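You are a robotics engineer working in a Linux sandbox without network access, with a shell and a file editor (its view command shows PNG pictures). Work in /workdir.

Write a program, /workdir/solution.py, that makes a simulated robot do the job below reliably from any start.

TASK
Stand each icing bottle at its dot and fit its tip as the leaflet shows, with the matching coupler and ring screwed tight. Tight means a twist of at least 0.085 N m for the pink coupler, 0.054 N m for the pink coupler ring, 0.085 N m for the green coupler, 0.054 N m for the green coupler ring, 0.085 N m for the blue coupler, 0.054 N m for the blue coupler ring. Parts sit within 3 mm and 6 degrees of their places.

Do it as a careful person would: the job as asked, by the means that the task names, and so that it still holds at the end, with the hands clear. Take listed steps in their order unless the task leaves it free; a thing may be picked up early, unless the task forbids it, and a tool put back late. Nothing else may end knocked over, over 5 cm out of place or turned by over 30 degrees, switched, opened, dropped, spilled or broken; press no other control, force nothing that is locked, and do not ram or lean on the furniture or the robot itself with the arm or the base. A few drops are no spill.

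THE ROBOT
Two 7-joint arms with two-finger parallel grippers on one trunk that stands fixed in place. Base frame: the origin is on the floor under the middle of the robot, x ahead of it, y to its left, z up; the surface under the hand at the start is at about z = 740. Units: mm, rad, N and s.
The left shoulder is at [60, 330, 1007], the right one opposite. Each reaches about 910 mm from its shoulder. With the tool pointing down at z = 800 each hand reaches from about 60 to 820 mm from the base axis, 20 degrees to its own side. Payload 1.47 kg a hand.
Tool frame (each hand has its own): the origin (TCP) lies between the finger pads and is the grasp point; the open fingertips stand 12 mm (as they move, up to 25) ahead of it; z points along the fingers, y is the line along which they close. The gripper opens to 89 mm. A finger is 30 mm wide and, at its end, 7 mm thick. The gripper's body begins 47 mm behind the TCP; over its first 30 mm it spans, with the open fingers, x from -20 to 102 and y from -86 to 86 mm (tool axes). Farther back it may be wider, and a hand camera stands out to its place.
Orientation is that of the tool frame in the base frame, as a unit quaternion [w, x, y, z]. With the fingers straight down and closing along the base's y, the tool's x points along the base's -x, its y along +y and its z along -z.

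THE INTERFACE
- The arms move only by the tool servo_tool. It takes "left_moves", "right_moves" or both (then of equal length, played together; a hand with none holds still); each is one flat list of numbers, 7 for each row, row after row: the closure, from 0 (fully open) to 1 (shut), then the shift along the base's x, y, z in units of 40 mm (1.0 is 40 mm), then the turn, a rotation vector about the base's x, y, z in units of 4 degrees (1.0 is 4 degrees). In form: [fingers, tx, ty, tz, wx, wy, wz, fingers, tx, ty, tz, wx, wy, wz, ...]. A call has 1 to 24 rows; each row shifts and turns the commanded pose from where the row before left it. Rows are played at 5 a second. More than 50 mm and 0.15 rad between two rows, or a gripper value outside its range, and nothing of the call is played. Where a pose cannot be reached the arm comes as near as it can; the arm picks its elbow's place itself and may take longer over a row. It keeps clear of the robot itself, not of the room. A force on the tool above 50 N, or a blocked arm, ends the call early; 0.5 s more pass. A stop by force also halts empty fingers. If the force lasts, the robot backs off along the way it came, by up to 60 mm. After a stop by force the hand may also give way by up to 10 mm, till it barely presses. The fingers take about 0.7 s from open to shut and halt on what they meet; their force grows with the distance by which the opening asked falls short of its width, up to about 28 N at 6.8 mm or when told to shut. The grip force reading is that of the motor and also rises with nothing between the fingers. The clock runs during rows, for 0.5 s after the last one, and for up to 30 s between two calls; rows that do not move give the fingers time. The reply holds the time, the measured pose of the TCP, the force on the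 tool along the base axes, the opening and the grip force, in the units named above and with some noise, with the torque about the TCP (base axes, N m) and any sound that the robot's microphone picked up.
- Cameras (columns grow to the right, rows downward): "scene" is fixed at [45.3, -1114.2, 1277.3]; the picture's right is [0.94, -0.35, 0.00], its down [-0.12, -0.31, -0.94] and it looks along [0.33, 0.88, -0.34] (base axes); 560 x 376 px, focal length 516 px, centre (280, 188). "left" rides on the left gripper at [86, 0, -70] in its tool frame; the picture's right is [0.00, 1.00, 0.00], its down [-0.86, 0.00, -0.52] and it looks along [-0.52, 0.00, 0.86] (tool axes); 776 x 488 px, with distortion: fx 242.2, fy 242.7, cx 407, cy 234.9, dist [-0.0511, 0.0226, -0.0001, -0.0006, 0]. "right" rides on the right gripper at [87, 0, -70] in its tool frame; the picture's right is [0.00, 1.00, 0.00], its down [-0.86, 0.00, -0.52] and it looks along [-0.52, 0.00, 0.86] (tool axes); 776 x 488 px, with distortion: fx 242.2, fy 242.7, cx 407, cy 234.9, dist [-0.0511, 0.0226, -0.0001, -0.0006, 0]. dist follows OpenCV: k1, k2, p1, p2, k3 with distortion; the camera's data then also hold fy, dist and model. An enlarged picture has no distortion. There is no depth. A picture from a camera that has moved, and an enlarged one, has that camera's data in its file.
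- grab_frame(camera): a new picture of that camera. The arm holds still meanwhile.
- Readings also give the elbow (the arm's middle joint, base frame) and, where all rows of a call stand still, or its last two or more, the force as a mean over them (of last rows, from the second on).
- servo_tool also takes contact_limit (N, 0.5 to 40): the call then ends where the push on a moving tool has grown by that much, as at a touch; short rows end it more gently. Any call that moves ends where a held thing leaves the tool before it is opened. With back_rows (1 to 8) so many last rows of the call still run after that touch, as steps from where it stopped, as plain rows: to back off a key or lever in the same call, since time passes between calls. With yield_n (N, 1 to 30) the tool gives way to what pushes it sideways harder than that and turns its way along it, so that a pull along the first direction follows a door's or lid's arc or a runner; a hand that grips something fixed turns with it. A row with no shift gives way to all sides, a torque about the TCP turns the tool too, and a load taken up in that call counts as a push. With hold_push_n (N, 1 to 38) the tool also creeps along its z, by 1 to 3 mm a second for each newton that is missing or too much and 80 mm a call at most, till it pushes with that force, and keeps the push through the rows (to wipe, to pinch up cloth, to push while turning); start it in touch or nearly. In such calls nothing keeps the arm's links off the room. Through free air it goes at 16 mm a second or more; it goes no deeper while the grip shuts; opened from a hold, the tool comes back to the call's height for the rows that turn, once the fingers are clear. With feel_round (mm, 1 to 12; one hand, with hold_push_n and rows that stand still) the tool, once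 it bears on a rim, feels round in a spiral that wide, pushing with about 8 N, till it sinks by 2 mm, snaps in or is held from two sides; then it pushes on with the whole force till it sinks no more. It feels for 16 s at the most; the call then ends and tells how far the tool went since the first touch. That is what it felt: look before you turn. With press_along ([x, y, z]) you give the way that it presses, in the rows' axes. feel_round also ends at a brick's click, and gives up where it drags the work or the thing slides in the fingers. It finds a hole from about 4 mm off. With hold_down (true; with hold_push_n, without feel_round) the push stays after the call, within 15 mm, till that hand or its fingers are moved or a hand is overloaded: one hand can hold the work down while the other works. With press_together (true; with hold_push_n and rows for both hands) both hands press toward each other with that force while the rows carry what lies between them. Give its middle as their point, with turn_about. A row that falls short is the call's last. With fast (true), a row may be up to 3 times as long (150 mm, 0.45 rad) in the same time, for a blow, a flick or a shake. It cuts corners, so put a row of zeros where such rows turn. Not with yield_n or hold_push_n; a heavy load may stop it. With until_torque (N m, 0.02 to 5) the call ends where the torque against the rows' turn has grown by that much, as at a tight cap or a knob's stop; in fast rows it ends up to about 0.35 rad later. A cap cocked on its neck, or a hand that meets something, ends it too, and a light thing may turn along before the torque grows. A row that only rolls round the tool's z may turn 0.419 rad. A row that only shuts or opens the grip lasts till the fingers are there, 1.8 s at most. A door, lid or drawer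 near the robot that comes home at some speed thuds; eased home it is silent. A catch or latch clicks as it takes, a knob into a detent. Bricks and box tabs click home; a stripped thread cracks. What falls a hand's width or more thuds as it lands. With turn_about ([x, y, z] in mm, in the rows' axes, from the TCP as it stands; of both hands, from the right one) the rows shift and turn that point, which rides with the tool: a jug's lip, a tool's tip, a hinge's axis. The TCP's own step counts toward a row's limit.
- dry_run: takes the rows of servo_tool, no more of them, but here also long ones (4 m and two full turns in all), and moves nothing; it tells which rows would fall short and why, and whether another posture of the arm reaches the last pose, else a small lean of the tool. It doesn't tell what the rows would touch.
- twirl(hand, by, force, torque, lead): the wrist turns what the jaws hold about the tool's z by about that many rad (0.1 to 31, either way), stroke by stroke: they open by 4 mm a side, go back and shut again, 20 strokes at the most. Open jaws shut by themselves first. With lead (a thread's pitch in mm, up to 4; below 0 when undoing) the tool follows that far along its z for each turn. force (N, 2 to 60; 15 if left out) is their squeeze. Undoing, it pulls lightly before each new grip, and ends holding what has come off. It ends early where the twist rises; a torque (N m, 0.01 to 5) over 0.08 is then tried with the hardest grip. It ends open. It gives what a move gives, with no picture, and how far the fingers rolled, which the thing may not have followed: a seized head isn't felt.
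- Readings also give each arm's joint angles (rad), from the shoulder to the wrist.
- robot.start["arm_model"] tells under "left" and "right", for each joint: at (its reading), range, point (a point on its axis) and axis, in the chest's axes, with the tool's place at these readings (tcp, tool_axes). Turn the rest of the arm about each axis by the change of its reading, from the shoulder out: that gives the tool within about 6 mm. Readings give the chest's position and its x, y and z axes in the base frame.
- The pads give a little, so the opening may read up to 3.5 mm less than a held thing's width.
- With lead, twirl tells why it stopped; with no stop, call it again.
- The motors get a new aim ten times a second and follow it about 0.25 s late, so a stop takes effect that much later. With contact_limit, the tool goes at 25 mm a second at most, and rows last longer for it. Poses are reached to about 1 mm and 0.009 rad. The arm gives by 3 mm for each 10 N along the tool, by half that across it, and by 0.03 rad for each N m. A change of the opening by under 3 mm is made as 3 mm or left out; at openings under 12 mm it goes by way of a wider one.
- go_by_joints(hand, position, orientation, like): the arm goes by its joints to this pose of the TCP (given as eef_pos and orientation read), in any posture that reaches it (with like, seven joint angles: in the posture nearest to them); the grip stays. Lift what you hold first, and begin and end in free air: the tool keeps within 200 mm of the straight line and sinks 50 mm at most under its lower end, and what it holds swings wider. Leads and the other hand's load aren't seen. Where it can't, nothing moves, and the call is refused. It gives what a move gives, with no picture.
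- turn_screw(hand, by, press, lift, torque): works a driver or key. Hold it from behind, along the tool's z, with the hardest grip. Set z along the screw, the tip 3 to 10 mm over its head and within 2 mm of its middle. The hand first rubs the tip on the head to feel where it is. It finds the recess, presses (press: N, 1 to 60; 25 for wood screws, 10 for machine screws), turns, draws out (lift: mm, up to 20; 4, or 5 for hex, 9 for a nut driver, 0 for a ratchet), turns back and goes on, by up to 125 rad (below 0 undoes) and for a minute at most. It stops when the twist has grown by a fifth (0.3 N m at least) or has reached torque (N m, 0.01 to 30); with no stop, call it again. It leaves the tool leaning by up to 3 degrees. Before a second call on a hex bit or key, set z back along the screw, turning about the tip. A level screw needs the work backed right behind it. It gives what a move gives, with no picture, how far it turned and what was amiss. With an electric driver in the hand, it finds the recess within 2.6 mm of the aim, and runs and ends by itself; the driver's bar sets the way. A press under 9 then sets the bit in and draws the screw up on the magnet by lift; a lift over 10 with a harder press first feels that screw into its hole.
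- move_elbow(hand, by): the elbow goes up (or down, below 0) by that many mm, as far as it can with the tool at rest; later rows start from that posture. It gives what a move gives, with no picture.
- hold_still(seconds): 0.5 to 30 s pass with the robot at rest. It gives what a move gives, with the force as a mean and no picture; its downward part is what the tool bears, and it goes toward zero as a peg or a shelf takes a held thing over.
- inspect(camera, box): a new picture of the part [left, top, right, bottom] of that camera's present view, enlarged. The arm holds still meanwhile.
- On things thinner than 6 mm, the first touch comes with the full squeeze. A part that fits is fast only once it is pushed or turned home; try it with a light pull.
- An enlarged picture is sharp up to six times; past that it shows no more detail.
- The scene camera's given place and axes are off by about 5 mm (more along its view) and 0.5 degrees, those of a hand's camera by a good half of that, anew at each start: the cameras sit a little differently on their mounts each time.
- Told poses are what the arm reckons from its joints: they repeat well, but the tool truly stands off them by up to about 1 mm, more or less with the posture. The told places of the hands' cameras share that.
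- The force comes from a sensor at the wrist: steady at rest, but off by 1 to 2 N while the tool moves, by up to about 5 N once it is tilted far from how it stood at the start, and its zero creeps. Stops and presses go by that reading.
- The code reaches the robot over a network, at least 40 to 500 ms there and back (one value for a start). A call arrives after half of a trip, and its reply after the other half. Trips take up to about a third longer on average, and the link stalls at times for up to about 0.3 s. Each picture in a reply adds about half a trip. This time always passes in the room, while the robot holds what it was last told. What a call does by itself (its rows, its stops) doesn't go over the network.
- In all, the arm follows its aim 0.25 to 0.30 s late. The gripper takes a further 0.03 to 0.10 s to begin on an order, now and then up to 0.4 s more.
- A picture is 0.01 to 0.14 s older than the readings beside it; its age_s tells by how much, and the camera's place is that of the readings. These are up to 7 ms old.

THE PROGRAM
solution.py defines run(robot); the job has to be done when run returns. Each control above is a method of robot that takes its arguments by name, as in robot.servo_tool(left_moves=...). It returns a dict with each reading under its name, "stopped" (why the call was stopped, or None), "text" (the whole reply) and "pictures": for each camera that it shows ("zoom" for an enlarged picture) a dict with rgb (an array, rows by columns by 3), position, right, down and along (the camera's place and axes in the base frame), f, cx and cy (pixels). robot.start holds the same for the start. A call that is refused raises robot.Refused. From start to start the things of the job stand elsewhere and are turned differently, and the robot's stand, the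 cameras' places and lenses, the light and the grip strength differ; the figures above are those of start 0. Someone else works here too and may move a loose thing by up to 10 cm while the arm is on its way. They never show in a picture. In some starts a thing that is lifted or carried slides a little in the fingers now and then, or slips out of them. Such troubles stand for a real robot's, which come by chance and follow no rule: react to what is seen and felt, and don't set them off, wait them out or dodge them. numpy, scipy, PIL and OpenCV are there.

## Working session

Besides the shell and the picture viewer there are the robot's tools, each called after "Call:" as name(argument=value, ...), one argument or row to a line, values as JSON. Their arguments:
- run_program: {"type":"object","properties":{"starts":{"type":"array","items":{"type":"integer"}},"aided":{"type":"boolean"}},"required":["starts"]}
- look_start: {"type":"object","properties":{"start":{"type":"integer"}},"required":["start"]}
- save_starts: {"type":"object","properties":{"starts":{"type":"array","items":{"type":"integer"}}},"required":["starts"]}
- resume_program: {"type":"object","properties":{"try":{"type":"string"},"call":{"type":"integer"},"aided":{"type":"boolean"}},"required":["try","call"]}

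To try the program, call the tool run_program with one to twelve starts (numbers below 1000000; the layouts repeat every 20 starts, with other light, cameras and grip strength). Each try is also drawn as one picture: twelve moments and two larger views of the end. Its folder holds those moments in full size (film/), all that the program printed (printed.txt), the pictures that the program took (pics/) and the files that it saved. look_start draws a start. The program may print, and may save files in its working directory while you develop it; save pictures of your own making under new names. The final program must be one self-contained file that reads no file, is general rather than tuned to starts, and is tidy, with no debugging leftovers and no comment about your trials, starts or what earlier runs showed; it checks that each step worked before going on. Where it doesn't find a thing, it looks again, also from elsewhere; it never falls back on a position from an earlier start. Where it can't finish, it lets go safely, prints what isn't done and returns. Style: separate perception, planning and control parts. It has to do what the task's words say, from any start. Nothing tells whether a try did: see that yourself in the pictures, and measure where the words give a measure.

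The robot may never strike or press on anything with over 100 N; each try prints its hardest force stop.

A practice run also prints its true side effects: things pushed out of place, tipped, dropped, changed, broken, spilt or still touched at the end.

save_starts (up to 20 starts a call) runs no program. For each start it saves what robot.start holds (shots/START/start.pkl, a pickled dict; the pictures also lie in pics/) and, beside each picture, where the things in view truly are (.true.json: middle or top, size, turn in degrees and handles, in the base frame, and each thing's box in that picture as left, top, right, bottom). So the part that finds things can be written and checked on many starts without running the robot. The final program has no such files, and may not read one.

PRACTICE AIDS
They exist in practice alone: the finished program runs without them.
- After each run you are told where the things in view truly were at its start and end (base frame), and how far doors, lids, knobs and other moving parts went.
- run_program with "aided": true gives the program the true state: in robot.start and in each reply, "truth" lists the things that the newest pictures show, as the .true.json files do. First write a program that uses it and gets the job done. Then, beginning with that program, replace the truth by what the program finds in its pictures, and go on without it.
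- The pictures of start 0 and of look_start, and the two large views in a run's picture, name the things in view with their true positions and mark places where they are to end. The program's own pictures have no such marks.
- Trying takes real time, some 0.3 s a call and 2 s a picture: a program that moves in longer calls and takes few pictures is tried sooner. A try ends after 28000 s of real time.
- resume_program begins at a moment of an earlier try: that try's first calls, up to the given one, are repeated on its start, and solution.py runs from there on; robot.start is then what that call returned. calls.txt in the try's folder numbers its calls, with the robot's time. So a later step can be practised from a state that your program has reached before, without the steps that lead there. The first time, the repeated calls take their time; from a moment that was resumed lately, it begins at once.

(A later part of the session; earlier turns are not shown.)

Call:
run_program(
  starts=[301,302,303,304,305,306,307,308,309,310],
  aided=true,
)

```text
start 301: the program ran to its end; ended at 38 s after 27 calls; force stops 0; side effects: none; picture: runs/013_start301/film.png
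truly, at the start (base frame, mm): icing bottle stand middle [470.0, -122.0, 758.0], turned -9.0 degrees; pink icing bottle middle [423.0, 32.0, 787.0], turned -74.0 degrees; gold star tip middle [588.0, -405.0, 757.0], turned -41.0 degrees; green icing bottle middle [536.0, 312.0, 787.0], turned -3.0 degrees; copper leaf tip middle [497.0, -296.0, 757.0], turned -55.0 degrees; blue icing bottle middle [559.0, 50.0, 787.0], turned -115.0 degrees; steel round tip middle [444.0, -229.0, 757.0], turned 73.0 degrees; pink coupler middle [309.0, 100.0, 757.0], turned 111.0 degrees; pink coupler ring middle [445.0, -421.0, 746.0], turned -121.0 degrees; green coupler middle [501.0, 164.0, 757.0], turned -52.0 degrees; green coupler ring middle [300.0, -487.0, 746.0], turned -92.0 degrees; blue coupler middle [321.0, 271.0, 757.0], turned -85.0 degrees; blue coupler ring middle [313.0, -252.0, 746.0], turned 138.0 degrees; icing bottle leaflet middle [761.0, -41.0, 873.0], turned -80.0 degrees
truly, at the end (base frame, mm): icing bottle stand middle [470.0, -122.0, 758.0], turned -9.0 degrees; pink icing bottle middle [423.0, 32.0, 787.0], turned -74.0 degrees; gold star tip middle [588.0, -405.0, 757.0], turned -41.0 degrees; green icing bottle middle [536.0, 312.0, 787.0], turned -3.0 degrees; copper leaf tip middle [497.0, -296.0, 757.0], turned -55.0 degrees; blue icing bottle middle [559.0, 50.0, 787.0], turned -115.0 degrees; steel round tip middle [444.0, -229.0, 757.0], turned 73.0 degrees; pink coupler middle [309.0, 100.0, 757.0], turned 111.0 degrees; pink coupler ring middle [445.0, -421.0, 746.0], turned -121.0 degrees; green coupler middle [501.0, 164.0, 757.0], turned -52.0 degrees; green coupler ring middle [300.0, -487.0, 746.0], turned -92.0 degrees; blue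 coupler middle [321.0, 271.0, 757.0], turned -85.0 degrees; blue coupler ring middle [313.0, -252.0, 746.0], turned 138.0 degrees; letter a type middle [382.0, -785.0, 749.0], turned -5.0 degrees; letter o type middle [452.0, -775.0, 749.0], turned -70.0 degrees; icing bottle leaflet middle [761.0, -41.0, 873.0], turned -80.0 degrees
elbow [97.0, -454.0, 1275.1] [65.0, -382.9, 1300.2] 2.6 [-0.1 -0.3 -0.2]
right [(-2.201, -383), (-1.433, -301), (-0.374, -357), (0.513, -339), (1.51, -362), (2.414, -346)]
left [(-2.32, 345), (-1.417, 304), (-0.45, 334), (0.475, 325), (1.419, 333), (2.325, 323)]

start 302: the program ran to its end; ended at 39 s after 27 calls; force stops 0; side effects: none; picture: runs/013_start302/film.png
truly, at the start (base frame, mm): icing bottle stand middle [658.0, -124.0, 758.0], turned 86.0 degrees; pink icing bottle middle [820.0, 121.0, 787.0], turned -137.0 degrees; gold star tip middle [604.0, -521.0, 757.0], turned 136.0 degrees; green icing bottle middle [783.0, 217.0, 787.0], turned 26.0 degrees; copper leaf tip middle [705.0, -338.0, 757.0], turned -114.0 degrees; blue icing bottle middle [704.0, 96.0, 787.0], turned 33.0 degrees; steel round tip middle [646.0, -465.0, 757.0], turned -16.0 degrees; pink coupler middle [533.0, -40.0, 757.0], turned -149.0 degrees; pink coupler ring middle [516.0, -268.0, 746.0], turned 119.0 degrees; green coupler middle [452.0, 80.0, 757.0], turned 84.0 degrees; green coupler ring middle [583.0, -426.0, 746.0], turned -105.0 degrees; blue coupler middle [618.0, 103.0, 757.0], turned 159.0 degrees; blue coupler ring middle [633.0, -311.0, 746.0], turned 174.0 degrees
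truly, at the end (base frame, mm): icing bottle stand middle [658.0, -124.0, 758.0], turned 86.0 degrees; pink icing bottle middle [820.0, 121.0, 787.0], turned -137.0 degrees; gold star tip middle [604.0, -521.0, 757.0], turned 136.0 degrees; green icing bottle middle [783.0, 217.0, 787.0], turned 26.0 degrees; copper leaf tip middle [705.0, -338.0, 757.0], turned -114.0 degrees; blue icing bottle middle [704.0, 96.0, 787.0], turned 33.0 degrees; steel round tip middle [646.0, -465.0, 757.0], turned -16.0 degrees; pink coupler middle [533.0, -40.0, 757.0], turned -149.0 degrees; pink coupler ring middle [516.0, -268.0, 746.0], turned 119.0 degrees; green coupler middle [452.0, 80.0, 757.0], turned 84.0 degrees; green coupler ring middle [583.0, -426.0, 746.0], turned -105.0 degrees; blue coupler middle [618.0, 103.0, 757.0], turned 159.0 degrees; blue coupler ring middle [633.0, -311.0, 746.0], turned 174.0 degrees
elbow [33.9, -244.0, 1291.1] [37.0, -256.9, 1294.9] 2.2 [0.5 0.4 0.4]
right [(2.098, -257), (1.262, -282), (0.396, -299), (-0.553, -303), (-1.393, -308), (-2.45, -301)]
left [(-2.299, 353), (-1.419, 303), (-0.433, 339), (0.487, 328), (1.442, 338), (2.344, 328)]

start 303: the program ran to its end; ended at 44 s after 27 calls; force stops 0; side effects: none; picture: runs/013_start303/film.png
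truly, at the start (base frame, mm): icing bottle stand middle [537.0, -103.0, 758.0], turned -88.0 degrees; pink icing bottle middle [540.0, 89.0, 787.0], turned 150.0 degrees; gold star tip middle [697.0, -398.0, 757.0], turned 143.0 degrees; green icing bottle middle [618.0, 201.0, 787.0], turned -15.0 degrees; copper leaf tip middle [529.0, -348.0, 757.0], turned 31.0 degrees; blue icing bottle middle [666.0, -37.0, 787.0], turned 72.0 degrees; steel round tip middle [494.0, -285.0, 757.0], turned 157.0 degrees; pink coupler middle [414.0, 43.0, 757.0], turned 144.0 degrees; pink coupler ring middle [359.0, -384.0, 746.0], turned -130.0 degrees; green coupler middle [475.0, 159.0, 757.0], turned -42.0 degrees; green coupler ring middle [495.0, -416.0, 746.0], turned 112.0 degrees; blue coupler middle [415.0, 347.0, 757.0], turned -52.0 degrees; blue coupler ring middle [452.0, -171.0, 746.0], turned -1.0 degrees
truly, at the end (base frame, mm): icing bottle stand middle [537.0, -103.0, 758.0], turned -88.0 degrees; pink icing bottle middle [540.0, 89.0, 787.0], turned 150.0 degrees; gold star tip middle [697.0, -398.0, 757.0], turned 143.0 degrees; green icing bottle middle [618.0, 201.0, 787.0], turned -15.0 degrees; copper leaf tip middle [529.0, -348.0, 757.0], turned 31.0 degrees; blue icing bottle middle [666.0, -37.0, 787.0], turned 72.0 degrees; steel round tip middle [494.0, -285.0, 757.0], turned 157.0 degrees; pink coupler middle [414.0, 43.0, 757.0], turned 144.0 degrees; pink coupler ring middle [359.0, -384.0, 746.0], turned -130.0 degrees; green coupler middle [475.0, 159.0, 757.0], turned -42.0 degrees; green coupler ring middle [495.0, -416.0, 746.0], turned 112.0 degrees; blue coupler middle [415.0, 347.0, 757.0], turned -52.0 degrees; blue coupler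 ring middle [452.0, -171.0, 746.0], turned -1.0 degrees; letter a type middle [432.0, -785.0, 749.0], turned -5.0 degrees; letter o type middle [502.0, -775.0, 749.0], turned -70.0 degrees; icing bottle leaflet middle [825.0, 43.0, 873.0], turned -86.0 degrees
elbow [79.9, -416.9, 1290.9] [75.0, -404.0, 1295.1] 2.8 [ 0.2 -0.1 -0.4]
right [(-2.129, -404), (-1.436, -298), (-0.312, -373), (0.548, -348), (1.55, -374), (2.438, -354)]
left [(-2.306, 348), (-1.415, 304), (-0.447, 336), (0.478, 326), (1.424, 336), (2.337, 325)]

start 304: the program ran to its end; ended at 45 s after 27 calls; force stops 0; side effects: none; picture: runs/013_start304/film.png
truly, at the start (base frame, mm): icing bottle stand middle [534.0, 84.0, 758.0], turned 101.0 degrees; pink icing bottle middle [741.0, 317.0, 787.0], turned -90.0 degrees; gold star tip middle [525.0, -239.0, 757.0], turned 111.0 degrees; green icing bottle middle [496.0, 501.0, 787.0], turned -18.0 degrees; copper leaf tip middle [674.0, -46.0, 757.0], turned -167.0 degrees; blue icing bottle middle [619.0, 276.0, 787.0], turned -26.0 degrees; steel round tip middle [574.0, -175.0, 757.0], turned 48.0 degrees; pink coupler middle [419.0, 209.0, 757.0], turned 21.0 degrees; pink coupler ring middle [451.0, -191.0, 746.0], turned 121.0 degrees; green coupler middle [497.0, 288.0, 757.0], turned -156.0 degrees; green coupler ring middle [451.0, -290.0, 746.0], turned 144.0 degrees; blue coupler middle [417.0, 388.0, 757.0], turned -171.0 degrees; blue coupler ring middle [506.0, -139.0, 746.0], turned -18.0 degrees
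truly, at the end (base frame, mm): icing bottle stand middle [534.0, 84.0, 758.0], turned 101.0 degrees; pink icing bottle middle [741.0, 317.0, 787.0], turned -90.0 degrees; gold star tip middle [525.0, -239.0, 757.0], turned 111.0 degrees; green icing bottle middle [496.0, 501.0, 787.0], turned -18.0 degrees; copper leaf tip middle [674.0, -46.0, 757.0], turned -167.0 degrees; blue icing bottle middle [619.0, 276.0, 787.0], turned -26.0 degrees; steel round tip middle [574.0, -175.0, 757.0], turned 48.0 degrees; pink coupler middle [419.0, 209.0, 757.0], turned 21.0 degrees; pink coupler ring middle [451.0, -191.0, 746.0], turned 121.0 degrees; green coupler middle [497.0, 288.0, 757.0], turned -156.0 degrees; green coupler ring middle [451.0, -290.0, 746.0], turned 144.0 degrees; blue coupler middle [417.0, 388.0, 757.0], turned -171.0 degrees; blue coupler ring middle [506.0, -139.0, 746.0], turned -18.0 degrees; letter a type middle [482.0, -635.0, 749.0], turned -5.0 degrees
right [(-2.299, -352), (-1.422, -303), (-0.433, -338), (0.485, -328), (1.436, -338), (2.339, -328)]
elbow [93.9, 448.0, 1278.0] [56.9, 357.0, 1302.8] 3.2 [ 0.3  0.1 -0.1]
left [(-2.279, 357), (-1.417, 303), (-0.424, 342), (0.489, 330), (1.452, 342), (2.354, 331)]

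start 305: the program ran to its end; ended at 38 s after 27 calls; force stops 0; side effects: none; picture: runs/013_start305/film.png
truly, at the start (base frame, mm): icing bottle stand middle [564.0, -32.0, 758.0], turned -117.0 degrees; pink icing bottle middle [733.0, 303.0, 787.0], turned -35.0 degrees; gold star tip middle [659.0, -271.0, 757.0], turned -114.0 degrees; green icing bottle middle [776.0, 383.0, 787.0], turned -121.0 degrees; copper leaf tip middle [712.0, -270.0, 757.0], turned -157.0 degrees; blue icing bottle middle [671.0, 163.0, 787.0], turned 49.0 degrees; steel round tip middle [653.0, -208.0, 757.0], turned -19.0 degrees; pink coupler middle [526.0, 180.0, 757.0], turned -12.0 degrees; pink coupler ring middle [504.0, -355.0, 746.0], turned 140.0 degrees; green coupler middle [597.0, 209.0, 757.0], turned 17.0 degrees; green coupler ring middle [497.0, -487.0, 746.0], turned 6.0 degrees; blue coupler middle [485.0, 394.0, 757.0], turned -45.0 degrees; blue coupler ring middle [486.0, -245.0, 746.0], turned 3.0 degrees
truly, at the end (base frame, mm): icing bottle stand middle [564.0, -32.0, 758.0], turned -117.0 degrees; pink icing bottle middle [733.0, 303.0, 787.0], turned -35.0 degrees; gold star tip middle [659.0, -271.0, 757.0], turned -114.0 degrees; green icing bottle middle [776.0, 383.0, 787.0], turned -121.0 degrees; copper leaf tip middle [712.0, -270.0, 757.0], turned -157.0 degrees; blue icing bottle middle [671.0, 163.0, 787.0], turned 49.0 degrees; steel round tip middle [653.0, -208.0, 757.0], turned -19.0 degrees; pink coupler middle [526.0, 180.0, 757.0], turned -12.0 degrees; pink coupler ring middle [504.0, -355.0, 746.0], turned 140.0 degrees; green coupler middle [597.0, 209.0, 757.0], turned 17.0 degrees; green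 coupler ring middle [497.0, -487.0, 746.0], turned 6.0 degrees; blue coupler middle [485.0, 394.0, 757.0], turned -45.0 degrees; blue coupler ring middle [486.0, -245.0, 746.0], turned 3.0 degrees; letter a type middle [482.0, -735.0, 749.0], turned -5.0 degrees
elbow [77.8, -418.9, 1289.8] [72.9, -405.8, 1295.1] 2.3 [-0.6 -0.6 -0.2]
right [(-2.128, -406), (-1.436, -297), (-0.316, -374), (0.541, -347), (1.548, -373), (2.442, -353)]
left [(-2.22, 374), (-1.424, 301), (-0.393, 353), (0.511, 337), (1.499, 358), (2.405, 344)]

start 306: the program ran to its end; ended at 37 s after 27 calls; force stops 0; side effects: none; picture: runs/013_start306/film.png
truly, at the start (base frame, mm): icing bottle stand middle [486.0, -131.0, 758.0], turned 0.0 degrees; pink icing bottle middle [673.0, 179.0, 787.0], turned -118.0 degrees; gold star tip middle [501.0, -335.0, 757.0], turned 22.0 degrees; green icing bottle middle [542.0, 275.0, 787.0], turned -3.0 degrees; copper leaf tip middle [608.0, -255.0, 757.0], turned 93.0 degrees; blue icing bottle middle [539.0, 80.0, 787.0], turned -37.0 degrees; steel round tip middle [560.0, -312.0, 757.0], turned -75.0 degrees; pink coupler middle [444.0, 60.0, 757.0], turned -130.0 degrees; pink coupler ring middle [425.0, -378.0, 746.0], turned 177.0 degrees; green coupler middle [318.0, 190.0, 757.0], turned -25.0 degrees; green coupler ring middle [350.0, -466.0, 746.0], turned -117.0 degrees; blue coupler middle [432.0, 334.0, 757.0], turned -40.0 degrees; blue coupler ring middle [438.0, -224.0, 746.0], turned 80.0 degrees; icing bottle leaflet middle [777.0, -155.0, 873.0], turned -89.0 degrees
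truly, at the end (base frame, mm): icing bottle stand middle [486.0, -131.0, 758.0], turned 0.0 degrees; pink icing bottle middle [673.0, 179.0, 787.0], turned -118.0 degrees; gold star tip middle [501.0, -335.0, 757.0], turned 22.0 degrees; green icing bottle middle [542.0, 275.0, 787.0], turned -3.0 degrees; copper leaf tip middle [608.0, -255.0, 757.0], turned 93.0 degrees; blue icing bottle middle [539.0, 80.0, 787.0], turned -37.0 degrees; steel round tip middle [560.0, -312.0, 757.0], turned -75.0 degrees; pink coupler middle [444.0, 60.0, 757.0], turned -130.0 degrees; pink coupler ring middle [425.0, -378.0, 746.0], turned 177.0 degrees; green coupler middle [318.0, 190.0, 757.0], turned -25.0 degrees; green coupler ring middle [350.0, -466.0, 746.0], turned -117.0 degrees; blue coupler middle [432.0, 334.0, 757.0], turned -40.0 degrees; blue coupler ring middle [438.0, -224.0, 746.0], turned 80.0 degrees; letter a type middle [382.0, -785.0, 749.0], turned -5.0 degrees; letter o type middle [452.0, -775.0, 749.0], turned -70.0 degrees
elbow [78.9, -417.0, 1290.8] [74.1, -404.9, 1295.0] 2.2 [ 0.1 -0.4 -0.7]
right [(-2.128, -405), (-1.433, -298), (-0.314, -373), (0.548, -348), (1.546, -372), (2.433, -353)]
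left [(-2.292, 356), (-1.421, 303), (-0.422, 341), (0.485, 330), (1.456, 346), (2.363, 334)]

start 307: the program ran to its end; ended at 41 s after 29 calls; force stops 0; side effects: none; picture: runs/013_start307/film.png
truly, at the start (base frame, mm): icing bottle stand middle [492.0, -28.0, 758.0], turned -125.0 degrees; pink icing bottle middle [563.0, 287.0, 787.0], turned 175.0 degrees; gold star tip middle [631.0, -317.0, 757.0], turned -168.0 degrees; green icing bottle middle [627.0, 359.0, 787.0], turned -55.0 degrees; copper leaf tip middle [530.0, -211.0, 757.0], turned -105.0 degrees; blue icing bottle middle [500.0, 187.0, 787.0], turned -120.0 degrees; steel round tip middle [630.0, -212.0, 757.0], turned 66.0 degrees; pink coupler middle [414.0, 169.0, 757.0], turned -180.0 degrees; pink coupler ring middle [484.0, -271.0, 746.0], turned -30.0 degrees; green coupler middle [416.0, 235.0, 757.0], turned 69.0 degrees; green coupler ring middle [537.0, -355.0, 746.0], turned -164.0 degrees; blue coupler middle [452.0, 325.0, 757.0], turned 175.0 degrees; blue coupler ring middle [423.0, -279.0, 746.0], turned 54.0 degrees; icing bottle leaflet middle [774.0, -30.0, 873.0], turned -91.0 degrees
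truly, at the end (base frame, mm): icing bottle stand middle [492.0, -28.0, 758.0], turned -125.0 degrees; pink icing bottle middle [563.0, 287.0, 787.0], turned 175.0 degrees; gold star tip middle [631.0, -317.0, 757.0], turned -168.0 degrees; green icing bottle middle [627.0, 359.0, 787.0], turned -55.0 degrees; copper leaf tip middle [530.0, -211.0, 757.0], turned -105.0 degrees; blue icing bottle middle [500.0, 187.0, 787.0], turned -120.0 degrees; steel round tip middle [630.0, -212.0, 757.0], turned 66.0 degrees; pink coupler middle [414.0, 169.0, 757.0], turned -180.0 degrees; pink coupler ring middle [484.0, -271.0, 746.0], turned -30.0 degrees; green coupler middle [416.0, 235.0, 757.0], turned 69.0 degrees; green coupler ring middle [537.0, -355.0, 746.0], turned -164.0 degrees; blue coupler middle [452.0, 325.0, 757.0], turned 175.0 degrees; blue coupler ring middle [423.0, -279.0, 746.0], turned 54.0 degrees; letter a type middle [432.0, -735.0, 749.0], turned -5.0 degrees; letter o type middle [502.0, -725.0, 749.0], turned -70.0 degrees; icing bottle leaflet middle [774.0, -30.0, 873.0], turned -91.0 degrees
elbow [80.0, -416.9, 1291.0] [74.9, -405.3, 1295.0] 2.5 [ 0.4 -0.5  0.4]
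right [(-2.126, -405), (-1.429, -299), (-0.312, -373), (0.55, -348), (1.543, -373), (2.438, -354)]
elbow [72.9, 397.8, 1296.0] [64.1, 377.1, 1301.2] 2.5 [ 0.5  0.1 -0.1]
left [(-2.22, 377), (-1.424, 301), (-0.384, 354), (0.515, 338), (1.506, 358), (2.405, 344)]

start 308: the program ran to its end; ended at 38 s after 27 calls; force stops 0; side effects: none; picture: runs/013_start308/film.png
truly, at the start (base frame, mm): icing bottle stand middle [420.0, -177.0, 758.0], turned -98.0 degrees; pink icing bottle middle [637.0, 106.0, 787.0], turned 66.0 degrees; gold star tip middle [443.0, -396.0, 757.0], turned -174.0 degrees; green icing bottle middle [555.0, 221.0, 787.0], turned 11.0 degrees; copper leaf tip middle [481.0, -413.0, 757.0], turned -176.0 degrees; blue icing bottle middle [511.0, 31.0, 787.0], turned 25.0 degrees; steel round tip middle [579.0, -305.0, 757.0], turned 36.0 degrees; pink coupler middle [285.0, 24.0, 757.0], turned -98.0 degrees; pink coupler ring middle [277.0, -391.0, 746.0], turned -31.0 degrees; green coupler middle [353.0, 135.0, 757.0], turned 52.0 degrees; green coupler ring middle [440.0, -478.0, 746.0], turned 13.0 degrees; blue coupler middle [428.0, 110.0, 757.0], turned 0.0 degrees; blue coupler ring middle [309.0, -308.0, 746.0], turned 1.0 degrees; icing bottle leaflet middle [725.0, -199.0, 873.0], turned -84.0 degrees
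truly, at the end (base frame, mm): icing bottle stand middle [420.0, -177.0, 758.0], turned -98.0 degrees; pink icing bottle middle [637.0, 106.0, 787.0], turned 66.0 degrees; gold star tip middle [443.0, -396.0, 757.0], turned -174.0 degrees; green icing bottle middle [555.0, 221.0, 787.0], turned 11.0 degrees; copper leaf tip middle [481.0, -413.0, 757.0], turned -176.0 degrees; blue icing bottle middle [511.0, 31.0, 787.0], turned 25.0 degrees; steel round tip middle [579.0, -305.0, 757.0], turned 36.0 degrees; pink coupler middle [285.0, 24.0, 757.0], turned -98.0 degrees; pink coupler ring middle [277.0, -391.0, 746.0], turned -31.0 degrees; green coupler middle [353.0, 135.0, 757.0], turned 52.0 degrees; green coupler ring middle [440.0, -478.0, 746.0], turned 13.0 degrees; blue coupler middle [428.0, 110.0, 757.0], turned 0.0 degrees; blue coupler ring middle [309.0, -308.0, 746.0], turned 1.0 degrees; letter a type middle [332.0, -835.0, 749.0], turned -5.0 degrees; letter o type middle [402.0, -825.0, 749.0], turned -70.0 degrees
elbow [82.0, -422.9, 1289.0] [59.1, -364.0, 1303.1] 2.6 [-0.2 -0.4  0. ]
right [(-2.26, -364), (-1.422, -302), (-0.412, -346), (0.496, -333), (1.464, -346), (2.363, -335)]
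left [(-2.332, 342), (-1.415, 304), (-0.457, 332), (0.464, 324), (1.412, 331), (2.32, 321)]

start 309: the program ran to its end; ended at 40 s after 27 calls; force stops 0; side effects: none; picture: runs/013_start309/film.png
truly, at the start (base frame, mm): icing bottle stand middle [446.0, -134.0, 758.0], turned -120.0 degrees; pink icing bottle middle [571.0, 184.0, 787.0], turned 33.0 degrees; gold star tip middle [573.0, -455.0, 757.0], turned -131.0 degrees; green icing bottle middle [441.0, 251.0, 787.0], turned 130.0 degrees; copper leaf tip middle [534.0, -380.0, 757.0], turned 62.0 degrees; blue icing bottle middle [500.0, 60.0, 787.0], turned 134.0 degrees; steel round tip middle [503.0, -322.0, 757.0], turned -116.0 degrees; pink coupler middle [302.0, -50.0, 757.0], turned -80.0 degrees; pink coupler ring middle [342.0, -379.0, 746.0], turned -46.0 degrees; green coupler middle [430.0, 71.0, 757.0], turned -172.0 degrees; green coupler ring middle [468.0, -466.0, 746.0], turned 16.0 degrees; blue coupler middle [341.0, 173.0, 757.0], turned 113.0 degrees; blue coupler ring middle [379.0, -318.0, 746.0], turned -81.0 degrees
truly, at the end (base frame, mm): icing bottle stand middle [446.0, -134.0, 758.0], turned -120.0 degrees; pink icing bottle middle [571.0, 184.0, 787.0], turned 33.0 degrees; gold star tip middle [573.0, -455.0, 757.0], turned -131.0 degrees; green icing bottle middle [441.0, 251.0, 787.0], turned 130.0 degrees; copper leaf tip middle [534.0, -380.0, 757.0], turned 62.0 degrees; blue icing bottle middle [500.0, 60.0, 787.0], turned 134.0 degrees; steel round tip middle [503.0, -322.0, 757.0], turned -116.0 degrees; pink coupler middle [302.0, -50.0, 757.0], turned -80.0 degrees; pink coupler ring middle [342.0, -379.0, 746.0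], turned -46.0 degrees; green coupler middle [430.0, 71.0, 757.0], turned -172.0 degrees; green coupler ring middle [468.0, -466.0, 746.0], turned 16.0 degrees; blue coupler middle [341.0, 173.0, 757.0], turned 113.0 degrees; blue coupler ring middle [379.0, -318.0, 746.0], turned -81.0 degrees; letter a type middle [382.0, -835.0, 749.0], turned -5.0 degrees; letter o type middle [452.0, -825.0, 749.0], turned -70.0 degrees
elbow [104.0, -466.0, 1268.0] [58.0, -361.2, 1303.1] 3.1 [ 0.  -0.2  0.9]
right [(-2.262, -361), (-1.424, -303), (-0.419, -344), (0.494, -332), (1.463, -345), (2.36, -333)]
left [(-2.34, 337), (-1.415, 305), (-0.471, 329), (0.463, 321), (1.408, 328), (2.309, 318)]

start 310: the program ran to its end; ended at 45 s after 27 calls; force stops 0; side effects: none; picture: runs/013_start310/film.png
truly, at the start (base frame, mm): icing bottle stand middle [434.0, -72.0, 758.0], turned -91.0 degrees; pink icing bottle middle [468.0, 314.0, 787.0], turned -94.0 degrees; gold star tip middle [489.0, -336.0, 757.0], turned 68.0 degrees; green icing bottle middle [541.0, 302.0, 787.0], turned -171.0 degrees; copper leaf tip middle [377.0, -266.0, 757.0], turned -120.0 degrees; blue icing bottle middle [513.0, 161.0, 787.0], turned 29.0 degrees; steel round tip middle [566.0, -219.0, 757.0], turned -1.0 degrees; pink coupler middle [305.0, 147.0, 757.0], turned 123.0 degrees; pink coupler ring middle [301.0, -251.0, 746.0], turned 32.0 degrees; green coupler middle [401.0, 135.0, 757.0], turned -55.0 degrees; green coupler ring middle [333.0, -420.0, 746.0], turned 50.0 degrees; blue coupler middle [317.0, 358.0, 757.0], turned 159.0 degrees; blue coupler ring middle [262.0, -101.0, 746.0], turned -172.0 degrees; icing bottle leaflet middle [732.0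, -66.0, 873.0], turned -82.0 degrees
truly, at the end (base frame, mm): icing bottle stand middle [434.0, -72.0, 758.0], turned -91.0 degrees; pink icing bottle middle [468.0, 314.0, 787.0], turned -94.0 degrees; gold star tip middle [489.0, -336.0, 757.0], turned 68.0 degrees; green icing bottle middle [541.0, 302.0, 787.0], turned -171.0 degrees; copper leaf tip middle [377.0, -266.0, 757.0], turned -120.0 degrees; blue icing bottle middle [513.0, 161.0, 787.0], turned 29.0 degrees; steel round tip middle [566.0, -219.0, 757.0], turned -1.0 degrees; pink coupler middle [305.0, 147.0, 757.0], turned 123.0 degrees; pink coupler ring middle [301.0, -251.0, 746.0], turned 32.0 degrees; green coupler middle [401.0, 135.0, 757.0], turned -55.0 degrees; green coupler ring middle [333.0, -420.0, 746.0], turned 50.0 degrees; blue coupler middle [317.0, 358.0, 757.0], turned 159.0 degrees; blue coupler ring middle [262.0, -101.0, 746.0], turned -172.0 degrees; letter a type middle [332.0, -735.0, 749.0], turned -5.0 degrees; letter o type middle [402.0, -725.0, 749.0], turned -70.0 degrees; icing bottle leaflet middle [732.0, -66.0, 873.0], turned -82.0 degrees
elbow [79.1, -417.0, 1291.0] [74.0, -403.9, 1295.0] 2.8 [ 0.1 -0.2  0.2]
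right [(-2.133, -404), (-1.438, -298), (-0.312, -373), (0.541, -347), (1.55, -372), (2.44, -354)]
left [(-2.302, 351), (-1.415, 304), (-0.438, 338), (0.482, 328), (1.433, 338), (2.342, 327)]
```

Call:
run_program(
  starts=[311,312,313,314,316,317,318,319],
  aided=true,
)

```text
start 311: the program ran to its end; ended at 36 s after 27 calls; force stops 0; side effects: none; picture: runs/014_start311/film.png
truly, at the start (base frame, mm): icing bottle stand middle [443.0, -61.0, 758.0], turned 14.0 degrees; pink icing bottle middle [528.0, 238.0, 787.0], turned 132.0 degrees; gold star tip middle [552.0, -381.0, 757.0], turned 162.0 degrees; green icing bottle middle [406.0, 406.0, 787.0], turned 109.0 degrees; copper leaf tip middle [545.0, -210.0, 757.0], turned -58.0 degrees; blue icing bottle middle [559.0, 119.0, 787.0], turned 114.0 degrees; steel round tip middle [574.0, -290.0, 757.0], turned 127.0 degrees; pink coupler middle [359.0, 103.0, 757.0], turned 65.0 degrees; pink coupler ring middle [301.0, -302.0, 746.0], turned 55.0 degrees; green coupler middle [434.0, 60.0, 757.0], turned 161.0 degrees; green coupler ring middle [345.0, -411.0, 746.0], turned -28.0 degrees; blue coupler middle [316.0, 250.0, 757.0], turned -155.0 degrees; blue coupler ring middle [304.0, -185.0, 746.0], turned -4.0 degrees; icing bottle leaflet middle [767.0, -88.0, 873.0], turned -91.0 degrees
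truly, at the end (base frame, mm): icing bottle stand middle [443.0, -61.0, 758.0], turned 14.0 degrees; pink icing bottle middle [528.0, 238.0, 787.0], turned 132.0 degrees; gold star tip middle [552.0, -381.0, 757.0], turned 162.0 degrees; green icing bottle middle [406.0, 406.0, 787.0], turned 109.0 degrees; copper leaf tip middle [545.0, -210.0, 757.0], turned -58.0 degrees; blue icing bottle middle [559.0, 119.0, 787.0], turned 114.0 degrees; steel round tip middle [574.0, -290.0, 757.0], turned 127.0 degrees; pink coupler middle [359.0, 103.0, 757.0], turned 65.0 degrees; pink coupler ring middle [301.0, -302.0, 746.0], turned 55.0 degrees; green coupler middle [434.0, 60.0, 757.0], turned 161.0 degrees; green coupler ring middle [345.0, -411.0, 746.0], turned -28.0 degrees; blue coupler middle [316.0, 250.0, 757.0], turned -155.0 degrees; blue coupler ring middle [304.0, -185.0, 746.0], turned -4.0 degrees; letter a type middle [382.0, -785.0, 749.0], turned -5.0 degrees; letter o type middle [452.0, -775.0, 749.0], turned -70.0 degrees
elbow [80.0, -417.0, 1290.9] [73.9, -404.8, 1295.0] 2.2 [-0.2 -0.4  0.3]
right [(-2.124, -405), (-1.429, -299), (-0.316, -374), (0.545, -348), (1.552, -373), (2.438, -354)]
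left [(-2.258, 364), (-1.415, 302), (-0.412, 346), (0.499, 333), (1.487, 351), (2.381, 338)]

start 312: the program ran to its end; ended at 36 s after 25 calls; force stops 0; side effects: none; picture: runs/014_start312/film.png
truly, at the start (base frame, mm): icing bottle stand middle [561.0, 18.0, 758.0], turned -34.0 degrees; pink icing bottle middle [759.0, 234.0, 787.0], turned -2.0 degrees; gold star tip middle [610.0, -244.0, 757.0], turned -75.0 degrees; green icing bottle middle [678.0, 402.0, 787.0], turned 149.0 degrees; copper leaf tip middle [664.0, -188.0, 757.0], turned -49.0 degrees; blue icing bottle middle [684.0, 194.0, 787.0], turned 91.0 degrees; steel round tip middle [628.0, -304.0, 757.0], turned 119.0 degrees; pink coupler middle [567.0, 271.0, 757.0], turned -39.0 degrees; pink coupler ring middle [438.0, -246.0, 746.0], turned -8.0 degrees; green coupler middle [487.0, 371.0, 757.0], turned -176.0 degrees; green coupler ring middle [573.0, -346.0, 746.0], turned 1.0 degrees; blue coupler middle [561.0, 367.0, 757.0], turned -10.0 degrees; blue coupler ring middle [503.0, -152.0, 746.0], turned -80.0 degrees
truly, at the end (base frame, mm): icing bottle stand middle [561.0, 18.0, 758.0], turned -34.0 degrees; pink icing bottle middle [759.0, 234.0, 787.0], turned -2.0 degrees; gold star tip middle [610.0, -244.0, 757.0], turned -75.0 degrees; green icing bottle middle [678.0, 402.0, 787.0], turned 149.0 degrees; copper leaf tip middle [664.0, -188.0, 757.0], turned -49.0 degrees; blue icing bottle middle [684.0, 194.0, 787.0], turned 91.0 degrees; steel round tip middle [628.0, -304.0, 757.0], turned 119.0 degrees; pink coupler middle [567.0, 271.0, 757.0], turned -39.0 degrees; pink coupler ring middle [438.0, -246.0, 746.0], turned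 -8.0 degrees; green coupler middle [487.0, 371.0, 757.0], turned -176.0 degrees; green coupler ring middle [573.0, -346.0, 746.0], turned 1.0 degrees; blue coupler middle [561.0, 367.0, 757.0], turned -10.0 degrees; blue coupler ring middle [503.0, -152.0, 746.0], turned -80.0 degrees; letter a type middle [482.0, -635.0, 749.0], turned -5.0 degrees
right [(-2.339, -340), (-1.421, -304), (-0.464, -331), (0.468, -322), (1.403, -330), (2.318, -319)]
left [(-2.211, 380), (-1.421, 300), (-0.367, 359), (0.527, 341), (1.513, 363), (2.414, 346)]

start 313: the program ran to its end; ended at 38 s after 27 calls; force stops 0; side effects: none; picture: runs/014_start313/film.png
truly, at the start (base frame, mm): icing bottle stand middle [433.0, 51.0, 758.0], turned 52.0 degrees; pink icing bottle middle [684.0, 371.0, 787.0], turned -77.0 degrees; gold star tip middle [553.0, -288.0, 757.0], turned 174.0 degrees; green icing bottle middle [515.0, 470.0, 787.0], turned -169.0 degrees; copper leaf tip middle [677.0, -188.0, 757.0], turned 179.0 degrees; blue icing bottle middle [600.0, 324.0, 787.0], turned -164.0 degrees; steel round tip middle [647.0, -133.0, 757.0], turned 30.0 degrees; pink coupler middle [508.0, 297.0, 757.0], turned -165.0 degrees; pink coupler ring middle [379.0, -231.0, 746.0], turned 21.0 degrees; green coupler middle [356.0, 283.0, 757.0], turned -54.0 degrees; green coupler ring middle [467.0, -203.0, 746.0], turned -134.0 degrees; blue coupler middle [428.0, 501.0, 757.0], turned 42.0 degrees; blue coupler ring middle [413.0, -127.0, 746.0], turned -1.0 degrees; icing bottle leaflet middle [801.0, 106.0, 873.0], turned -97.0 degrees
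truly, at the end (base frame, mm): icing bottle stand middle [433.0, 51.0, 758.0], turned 52.0 degrees; pink icing bottle middle [684.0, 371.0, 787.0], turned -77.0 degrees; gold star tip middle [553.0, -288.0, 757.0], turned 174.0 degrees; green icing bottle middle [515.0, 470.0, 787.0], turned -169.0 degrees; copper leaf tip middle [677.0, -188.0, 757.0], turned 179.0 degrees; blue icing bottle middle [600.0, 324.0, 787.0], turned -164.0 degrees; steel round tip middle [647.0, -133.0, 757.0], turned 30.0 degrees; pink coupler middle [508.0, 297.0, 757.0], turned -165.0 degrees; pink coupler ring middle [379.0, -231.0, 746.0], turned 21.0 degrees; green coupler middle [356.0, 283.0, 757.0], turned -54.0 degrees; green coupler ring middle [467.0, -203.0, 746.0], turned -134.0 degrees; blue coupler middle [428.0, 501.0, 757.0], turned 42.0 degrees; blue coupler ring middle [413.0, -127.0, 746.0], turned -1.0 degrees; letter a type middle [382.0, -635.0, 749.0], turned -5.0 degrees; letter o type middle [452.0, -625.0, 749.0], turned -70.0 degrees; icing bottle leaflet middle [801.0, 106.0, 873.0], turned -97.0 degrees
right [(-2.335, -340), (-1.412, -304), (-0.466, -331), (0.464, -323), (1.405, -329), (2.318, -319)]
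elbow [92.9, 444.1, 1280.1] [72.9, 403.0, 1294.9] 2.4 [0.2 0.1 0.3]
left [(-2.135, 403), (-1.442, 297), (-0.323, 371), (0.546, 347), (1.546, 372), (2.435, 353)]

start 314: the program ran to its end; ended at 43 s after 27 calls; force stops 0; side effects: none; picture: runs/014_start314/film.png
truly, at the start (base frame, mm): icing bottle stand middle [501.0, -118.0, 758.0], turned 18.0 degrees; pink icing bottle middle [689.0, 100.0, 787.0], turned 44.0 degrees; gold star tip middle [606.0, -505.0, 757.0], turned 146.0 degrees; green icing bottle middle [564.0, 150.0, 787.0], turned -18.0 degrees; copper leaf tip middle [608.0, -301.0, 757.0], turned -23.0 degrees; blue icing bottle middle [580.0, 73.0, 787.0], turned 150.0 degrees; steel round tip middle [603.0, -362.0, 757.0], turned -32.0 degrees; pink coupler middle [466.0, 66.0, 757.0], turned -154.0 degrees; pink coupler ring middle [535.0, -398.0, 746.0], turned 63.0 degrees; green coupler middle [389.0, 74.0, 757.0], turned -20.0 degrees; green coupler ring middle [376.0, -494.0, 746.0], turned -86.0 degrees; blue coupler middle [426.0, 215.0, 757.0], turned -94.0 degrees; blue coupler ring middle [492.0, -271.0, 746.0], turned -65.0 degrees
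truly, at the end (base frame, mm): icing bottle stand middle [501.0, -118.0, 758.0], turned 18.0 degrees; pink icing bottle middle [689.0, 100.0, 787.0], turned 44.0 degrees; gold star tip middle [606.0, -505.0, 757.0], turned 146.0 degrees; green icing bottle middle [564.0, 150.0, 787.0], turned -18.0 degrees; copper leaf tip middle [608.0, -301.0, 757.0], turned -23.0 degrees; blue icing bottle middle [580.0, 73.0, 787.0], turned 150.0 degrees; steel round tip middle [603.0, -362.0, 757.0], turned -32.0 degrees; pink coupler middle [466.0, 66.0, 757.0], turned -154.0 degrees; pink coupler ring middle [535.0, -398.0, 746.0], turned 63.0 degrees; green coupler middle [389.0, 74.0, 757.0], turned -20.0 degrees; green coupler ring middle [376.0, -494.0, 746.0], turned -86.0 degrees; blue coupler middle [426.0, 215.0, 757.0], turned -94.0 degrees; blue coupler ring middle [492.0, -271.0, 746.0], turned -65.0 degrees; letter a type middle [382.0, -835.0, 749.0], turned -5.0 degrees; letter o type middle [452.0, -825.0, 749.0], turned -70.0 degrees
elbow [88.1, -435.1, 1284.0] [65.2, -382.0, 1300.1] 2.8 [-0.4 -0.1 -0.1]
right [(-2.199, -382), (-1.426, -300), (-0.377, -356), (0.52, -339), (1.513, -361), (2.409, -346)]
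left [(-2.32, 342), (-1.414, 304), (-0.454, 333), (0.471, 324), (1.422, 332), (2.323, 322)]

start 316: the program ran to its end; ended at 41 s after 29 calls; force stops 0; side effects: none; picture: runs/014_start316/film.png
truly, at the start (base frame, mm): icing bottle stand middle [550.0, 28.0, 758.0], turned -14.0 degrees; pink icing bottle middle [675.0, 338.0, 787.0], turned -104.0 degrees; gold star tip middle [722.0, -372.0, 757.0], turned 23.0 degrees; green icing bottle middle [718.0, 420.0, 787.0], turned 165.0 degrees; copper leaf tip middle [578.0, -140.0, 757.0], turned 7.0 degrees; blue icing bottle middle [592.0, 230.0, 787.0], turned -178.0 degrees; steel round tip middle [637.0, -168.0, 757.0], turned -148.0 degrees; pink coupler middle [510.0, 262.0, 757.0], turned -104.0 degrees; pink coupler ring middle [527.0, -228.0, 746.0], turned 77.0 degrees; green coupler middle [605.0, 320.0, 757.0], turned 64.0 degrees; green coupler ring middle [617.0, -271.0, 746.0], turned 117.0 degrees; blue coupler middle [415.0, 340.0, 757.0], turned 37.0 degrees; blue coupler ring middle [564.0, -87.0, 746.0], turned -8.0 degrees; icing bottle leaflet middle [847.0, -56.0, 873.0], turned -91.0 degrees
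truly, at the end (base frame, mm): icing bottle stand middle [550.0, 28.0, 758.0], turned -14.0 degrees; pink icing bottle middle [675.0, 338.0, 787.0], turned -104.0 degrees; gold star tip middle [722.0, -372.0, 757.0], turned 23.0 degrees; green icing bottle middle [718.0, 420.0, 787.0], turned 165.0 degrees; copper leaf tip middle [578.0, -140.0, 757.0], turned 7.0 degrees; blue icing bottle middle [592.0, 230.0, 787.0], turned -178.0 degrees; steel round tip middle [637.0, -168.0, 757.0], turned -148.0 degrees; pink coupler middle [510.0, 262.0, 757.0], turned -104.0 degrees; pink coupler ring middle [527.0, -228.0, 746.0], turned 77.0 degrees; green coupler middle [605.0, 320.0, 757.0], turned 64.0 degrees; blue coupler middle [415.0, 340.0, 757.0], turned 37.0 degrees; blue coupler ring middle [564.0, -87.0, 746.0], turned -8.0 degrees; letter a type middle [482.0, -685.0, 749.0], turned -5.0 degrees
elbow [76.0, -411.0, 1292.9] [67.8, -392.0, 1297.8] 2.4 [ 0.3 -0.4  0. ]
right [(-2.168, -392), (-1.433, -299), (-0.36, -362), (0.524, -341), (1.527, -366), (2.421, -349)]
elbow [69.1, 392.0, 1297.9] [57.9, 362.0, 1303.0] 2.6 [-0.3  0.3  0.3]
left [(-2.272, 362), (-1.422, 303), (-0.417, 345), (0.496, 332), (1.468, 349), (2.377, 336)]

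start 317: the program ran to its end; ended at 49 s after 27 calls; force stops 0; side effects: none; picture: runs/014_start317/film.png
truly, at the start (base frame, mm): icing bottle stand middle [497.0, -135.0, 758.0], turned -90.0 degrees; pink icing bottle middle [690.0, 70.0, 787.0], turned -116.0 degrees; gold star tip middle [545.0, -509.0, 757.0], turned -3.0 degrees; green icing bottle middle [543.0, 149.0, 787.0], turned 10.0 degrees; copper leaf tip middle [490.0, -332.0, 757.0], turned 25.0 degrees; blue icing bottle middle [452.0, 80.0, 787.0], turned -90.0 degrees; steel round tip middle [567.0, -400.0, 757.0], turned 113.0 degrees; pink coupler middle [336.0, -68.0, 757.0], turned 95.0 degrees; pink coupler ring middle [383.0, -262.0, 746.0], turned 14.0 degrees; green coupler middle [309.0, 139.0, 757.0], turned 117.0 degrees; green coupler ring middle [417.0, -411.0, 746.0], turned -24.0 degrees; blue coupler middle [299.0, 242.0, 757.0], turned 155.0 degrees; blue coupler ring middle [324.0, -235.0, 746.0], turned -115.0 degrees; icing bottle leaflet middle [721.0, -205.0, 873.0], turned -83.0 degrees
truly, at the end (base frame, mm): icing bottle stand middle [497.0, -135.0, 758.0], turned -90.0 degrees; pink icing bottle middle [690.0, 70.0, 787.0], turned -116.0 degrees; gold star tip middle [545.0, -509.0, 757.0], turned -3.0 degrees; green icing bottle middle [543.0, 149.0, 787.0], turned 10.0 degrees; copper leaf tip middle [490.0, -332.0, 757.0], turned 25.0 degrees; blue icing bottle middle [452.0, 80.0, 787.0], turned -90.0 degrees; steel round tip middle [567.0, -400.0, 757.0], turned 113.0 degrees; pink coupler middle [336.0, -68.0, 757.0], turned 95.0 degrees; pink coupler ring middle [383.0, -262.0, 746.0], turned 14.0 degrees; green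 coupler middle [309.0, 139.0, 757.0], turned 117.0 degrees; green coupler ring middle [417.0, -411.0, 746.0], turned -24.0 degrees; blue coupler middle [299.0, 242.0, 757.0], turned 155.0 degrees; blue coupler ring middle [324.0, -235.0, 746.0], turned -115.0 degrees; letter a type middle [382.0, -835.0, 749.0], turned -5.0 degrees; letter o type middle [452.0, -825.0, 749.0], turned -70.0 degrees
elbow [29.0, -219.1, 1280.9] [37.0, -260.1, 1294.9] 3.0 [-0.2 -0.2  0.1]
right [(2.098, -260), (1.267, -285), (0.393, -300), (-0.55, -304), (-1.389, -308), (-2.45, -303)]
left [(-2.342, 337), (-1.405, 305), (-0.466, 329), (0.464, 321), (1.396, 327), (2.311, 317)]

start 318: the program ran to its end; ended at 48 s after 27 calls; force stops 0; side effects: none; picture: runs/014_start318/film.png
truly, at the start (base frame, mm): icing bottle stand middle [497.0, -83.0, 758.0], turned -90.0 degrees; pink icing bottle middle [620.0, 224.0, 787.0], turned 77.0 degrees; gold star tip middle [550.0, -452.0, 757.0], turned 56.0 degrees; green icing bottle middle [688.0, 324.0, 787.0], turned -48.0 degrees; copper leaf tip middle [611.0, -197.0, 757.0], turned -58.0 degrees; blue icing bottle middle [632.0, 75.0, 787.0], turned -78.0 degrees; steel round tip middle [638.0, -394.0, 757.0], turned 100.0 degrees; pink coupler middle [395.0, -5.0, 757.0], turned -94.0 degrees; pink coupler ring middle [560.0, -269.0, 746.0], turned 6.0 degrees; green coupler middle [498.0, 98.0, 757.0], turned 71.0 degrees; green coupler ring middle [508.0, -358.0, 746.0], turned -127.0 degrees; blue coupler middle [503.0, 207.0, 757.0], turned 180.0 degrees; blue coupler ring middle [413.0, -183.0, 746.0], turned 171.0 degrees
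truly, at the end (base frame, mm): icing bottle stand middle [497.0, -83.0, 758.0], turned -90.0 degrees; pink icing bottle middle [620.0, 224.0, 787.0], turned 77.0 degrees; gold star tip middle [550.0, -452.0, 757.0], turned 56.0 degrees; green icing bottle middle [688.0, 324.0, 787.0], turned -48.0 degrees; copper leaf tip middle [611.0, -197.0, 757.0], turned -58.0 degrees; blue icing bottle middle [632.0, 75.0, 787.0], turned -78.0 degrees; steel round tip middle [638.0, -394.0, 757.0], turned 100.0 degrees; pink coupler middle [395.0, -5.0, 757.0], turned -94.0 degrees; pink coupler ring middle [560.0, -269.0, 746.0], turned 6.0 degrees; green coupler middle [498.0, 98.0, 757.0], turned 71.0 degrees; green coupler ring middle [508.0, -358.0, 746.0], turned -127.0 degrees; blue coupler middle [503.0, 207.0, 757.0], turned 180.0 degrees; blue coupler ring middle [413.0, -183.0, 746.0], turned 171.0 degrees; letter a type middle [432.0, -785.0, 749.0], turned -5.0 degrees; letter o type middle [502.0, -775.0, 749.0], turned -70.0 degrees
elbow [79.0, -420.1, 1290.0] [73.0, -405.0, 1294.9] 3.0 [0.  0.1 0.1]
right [(-2.122, -405), (-1.431, -298), (-0.314, -374), (0.546, -348), (1.56, -374), (2.44, -355)]
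left [(-2.307, 351), (-1.419, 303), (-0.44, 338), (0.482, 327), (1.431, 338), (2.346, 327)]

start 319: the program ran to its end; ended at 39 s after 27 calls; force stops 0; side effects: none; picture: runs/014_start319/film.png
truly, at the start (base frame, mm): icing bottle stand middle [591.0, 61.0, 758.0], turned 97.0 degrees; pink icing bottle middle [591.0, 345.0, 787.0], turned -84.0 degrees; gold star tip middle [613.0, -190.0, 757.0], turned -89.0 degrees; green icing bottle middle [589.0, 533.0, 787.0], turned 179.0 degrees; copper leaf tip middle [693.0, -67.0, 757.0], turned 86.0 degrees; blue icing bottle middle [593.0, 247.0, 787.0], turned -31.0 degrees; steel round tip middle [718.0, -161.0, 757.0], turned 45.0 degrees; pink coupler middle [463.0, 260.0, 757.0], turned -26.0 degrees; pink coupler ring middle [484.0, -176.0, 746.0], turned -24.0 degrees; green coupler middle [427.0, 383.0, 757.0], turned 84.0 degrees; green coupler ring middle [620.0, -255.0, 746.0], turned 164.0 degrees; blue coupler middle [501.0, 469.0, 757.0], turned -48.0 degrees; blue coupler ring middle [398.0, -4.0, 746.0], turned -126.0 degrees
truly, at the end (base frame, mm): icing bottle stand middle [591.0, 61.0, 758.0], turned 97.0 degrees; pink icing bottle middle [591.0, 345.0, 787.0], turned -84.0 degrees; gold star tip middle [613.0, -190.0, 757.0], turned -89.0 degrees; green icing bottle middle [589.0, 533.0, 787.0], turned 179.0 degrees; copper leaf tip middle [693.0, -67.0, 757.0], turned 86.0 degrees; blue icing bottle middle [593.0, 247.0, 787.0], turned -31.0 degrees; steel round tip middle [718.0, -161.0, 757.0], turned 45.0 degrees; pink coupler middle [463.0, 260.0, 757.0], turned -26.0 degrees; pink coupler ring middle [484.0, -176.0, 746.0], turned -24.0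 degrees; green coupler middle [427.0, 383.0, 757.0], turned 84.0 degrees; green coupler ring middle [620.0, -255.0, 746.0], turned 164.0 degrees; blue coupler middle [501.0, 469.0, 757.0], turned -48.0 degrees; blue coupler ring middle [398.0, -4.0, 746.0], turned -126.0 degrees; letter a type middle [482.0, -635.0, 749.0], turned -5.0 degrees
right [(-2.337, -339), (-1.408, -304), (-0.463, -330), (0.463, -322), (1.414, -329), (2.321, -319)]
elbow [82.0, 424.1, 1288.9] [58.0, 363.8, 1303.2] 2.9 [0.2 0.  0.3]
left [(-2.257, 364), (-1.419, 302), (-0.414, 346), (0.496, 332), (1.456, 346), (2.377, 337)]
```

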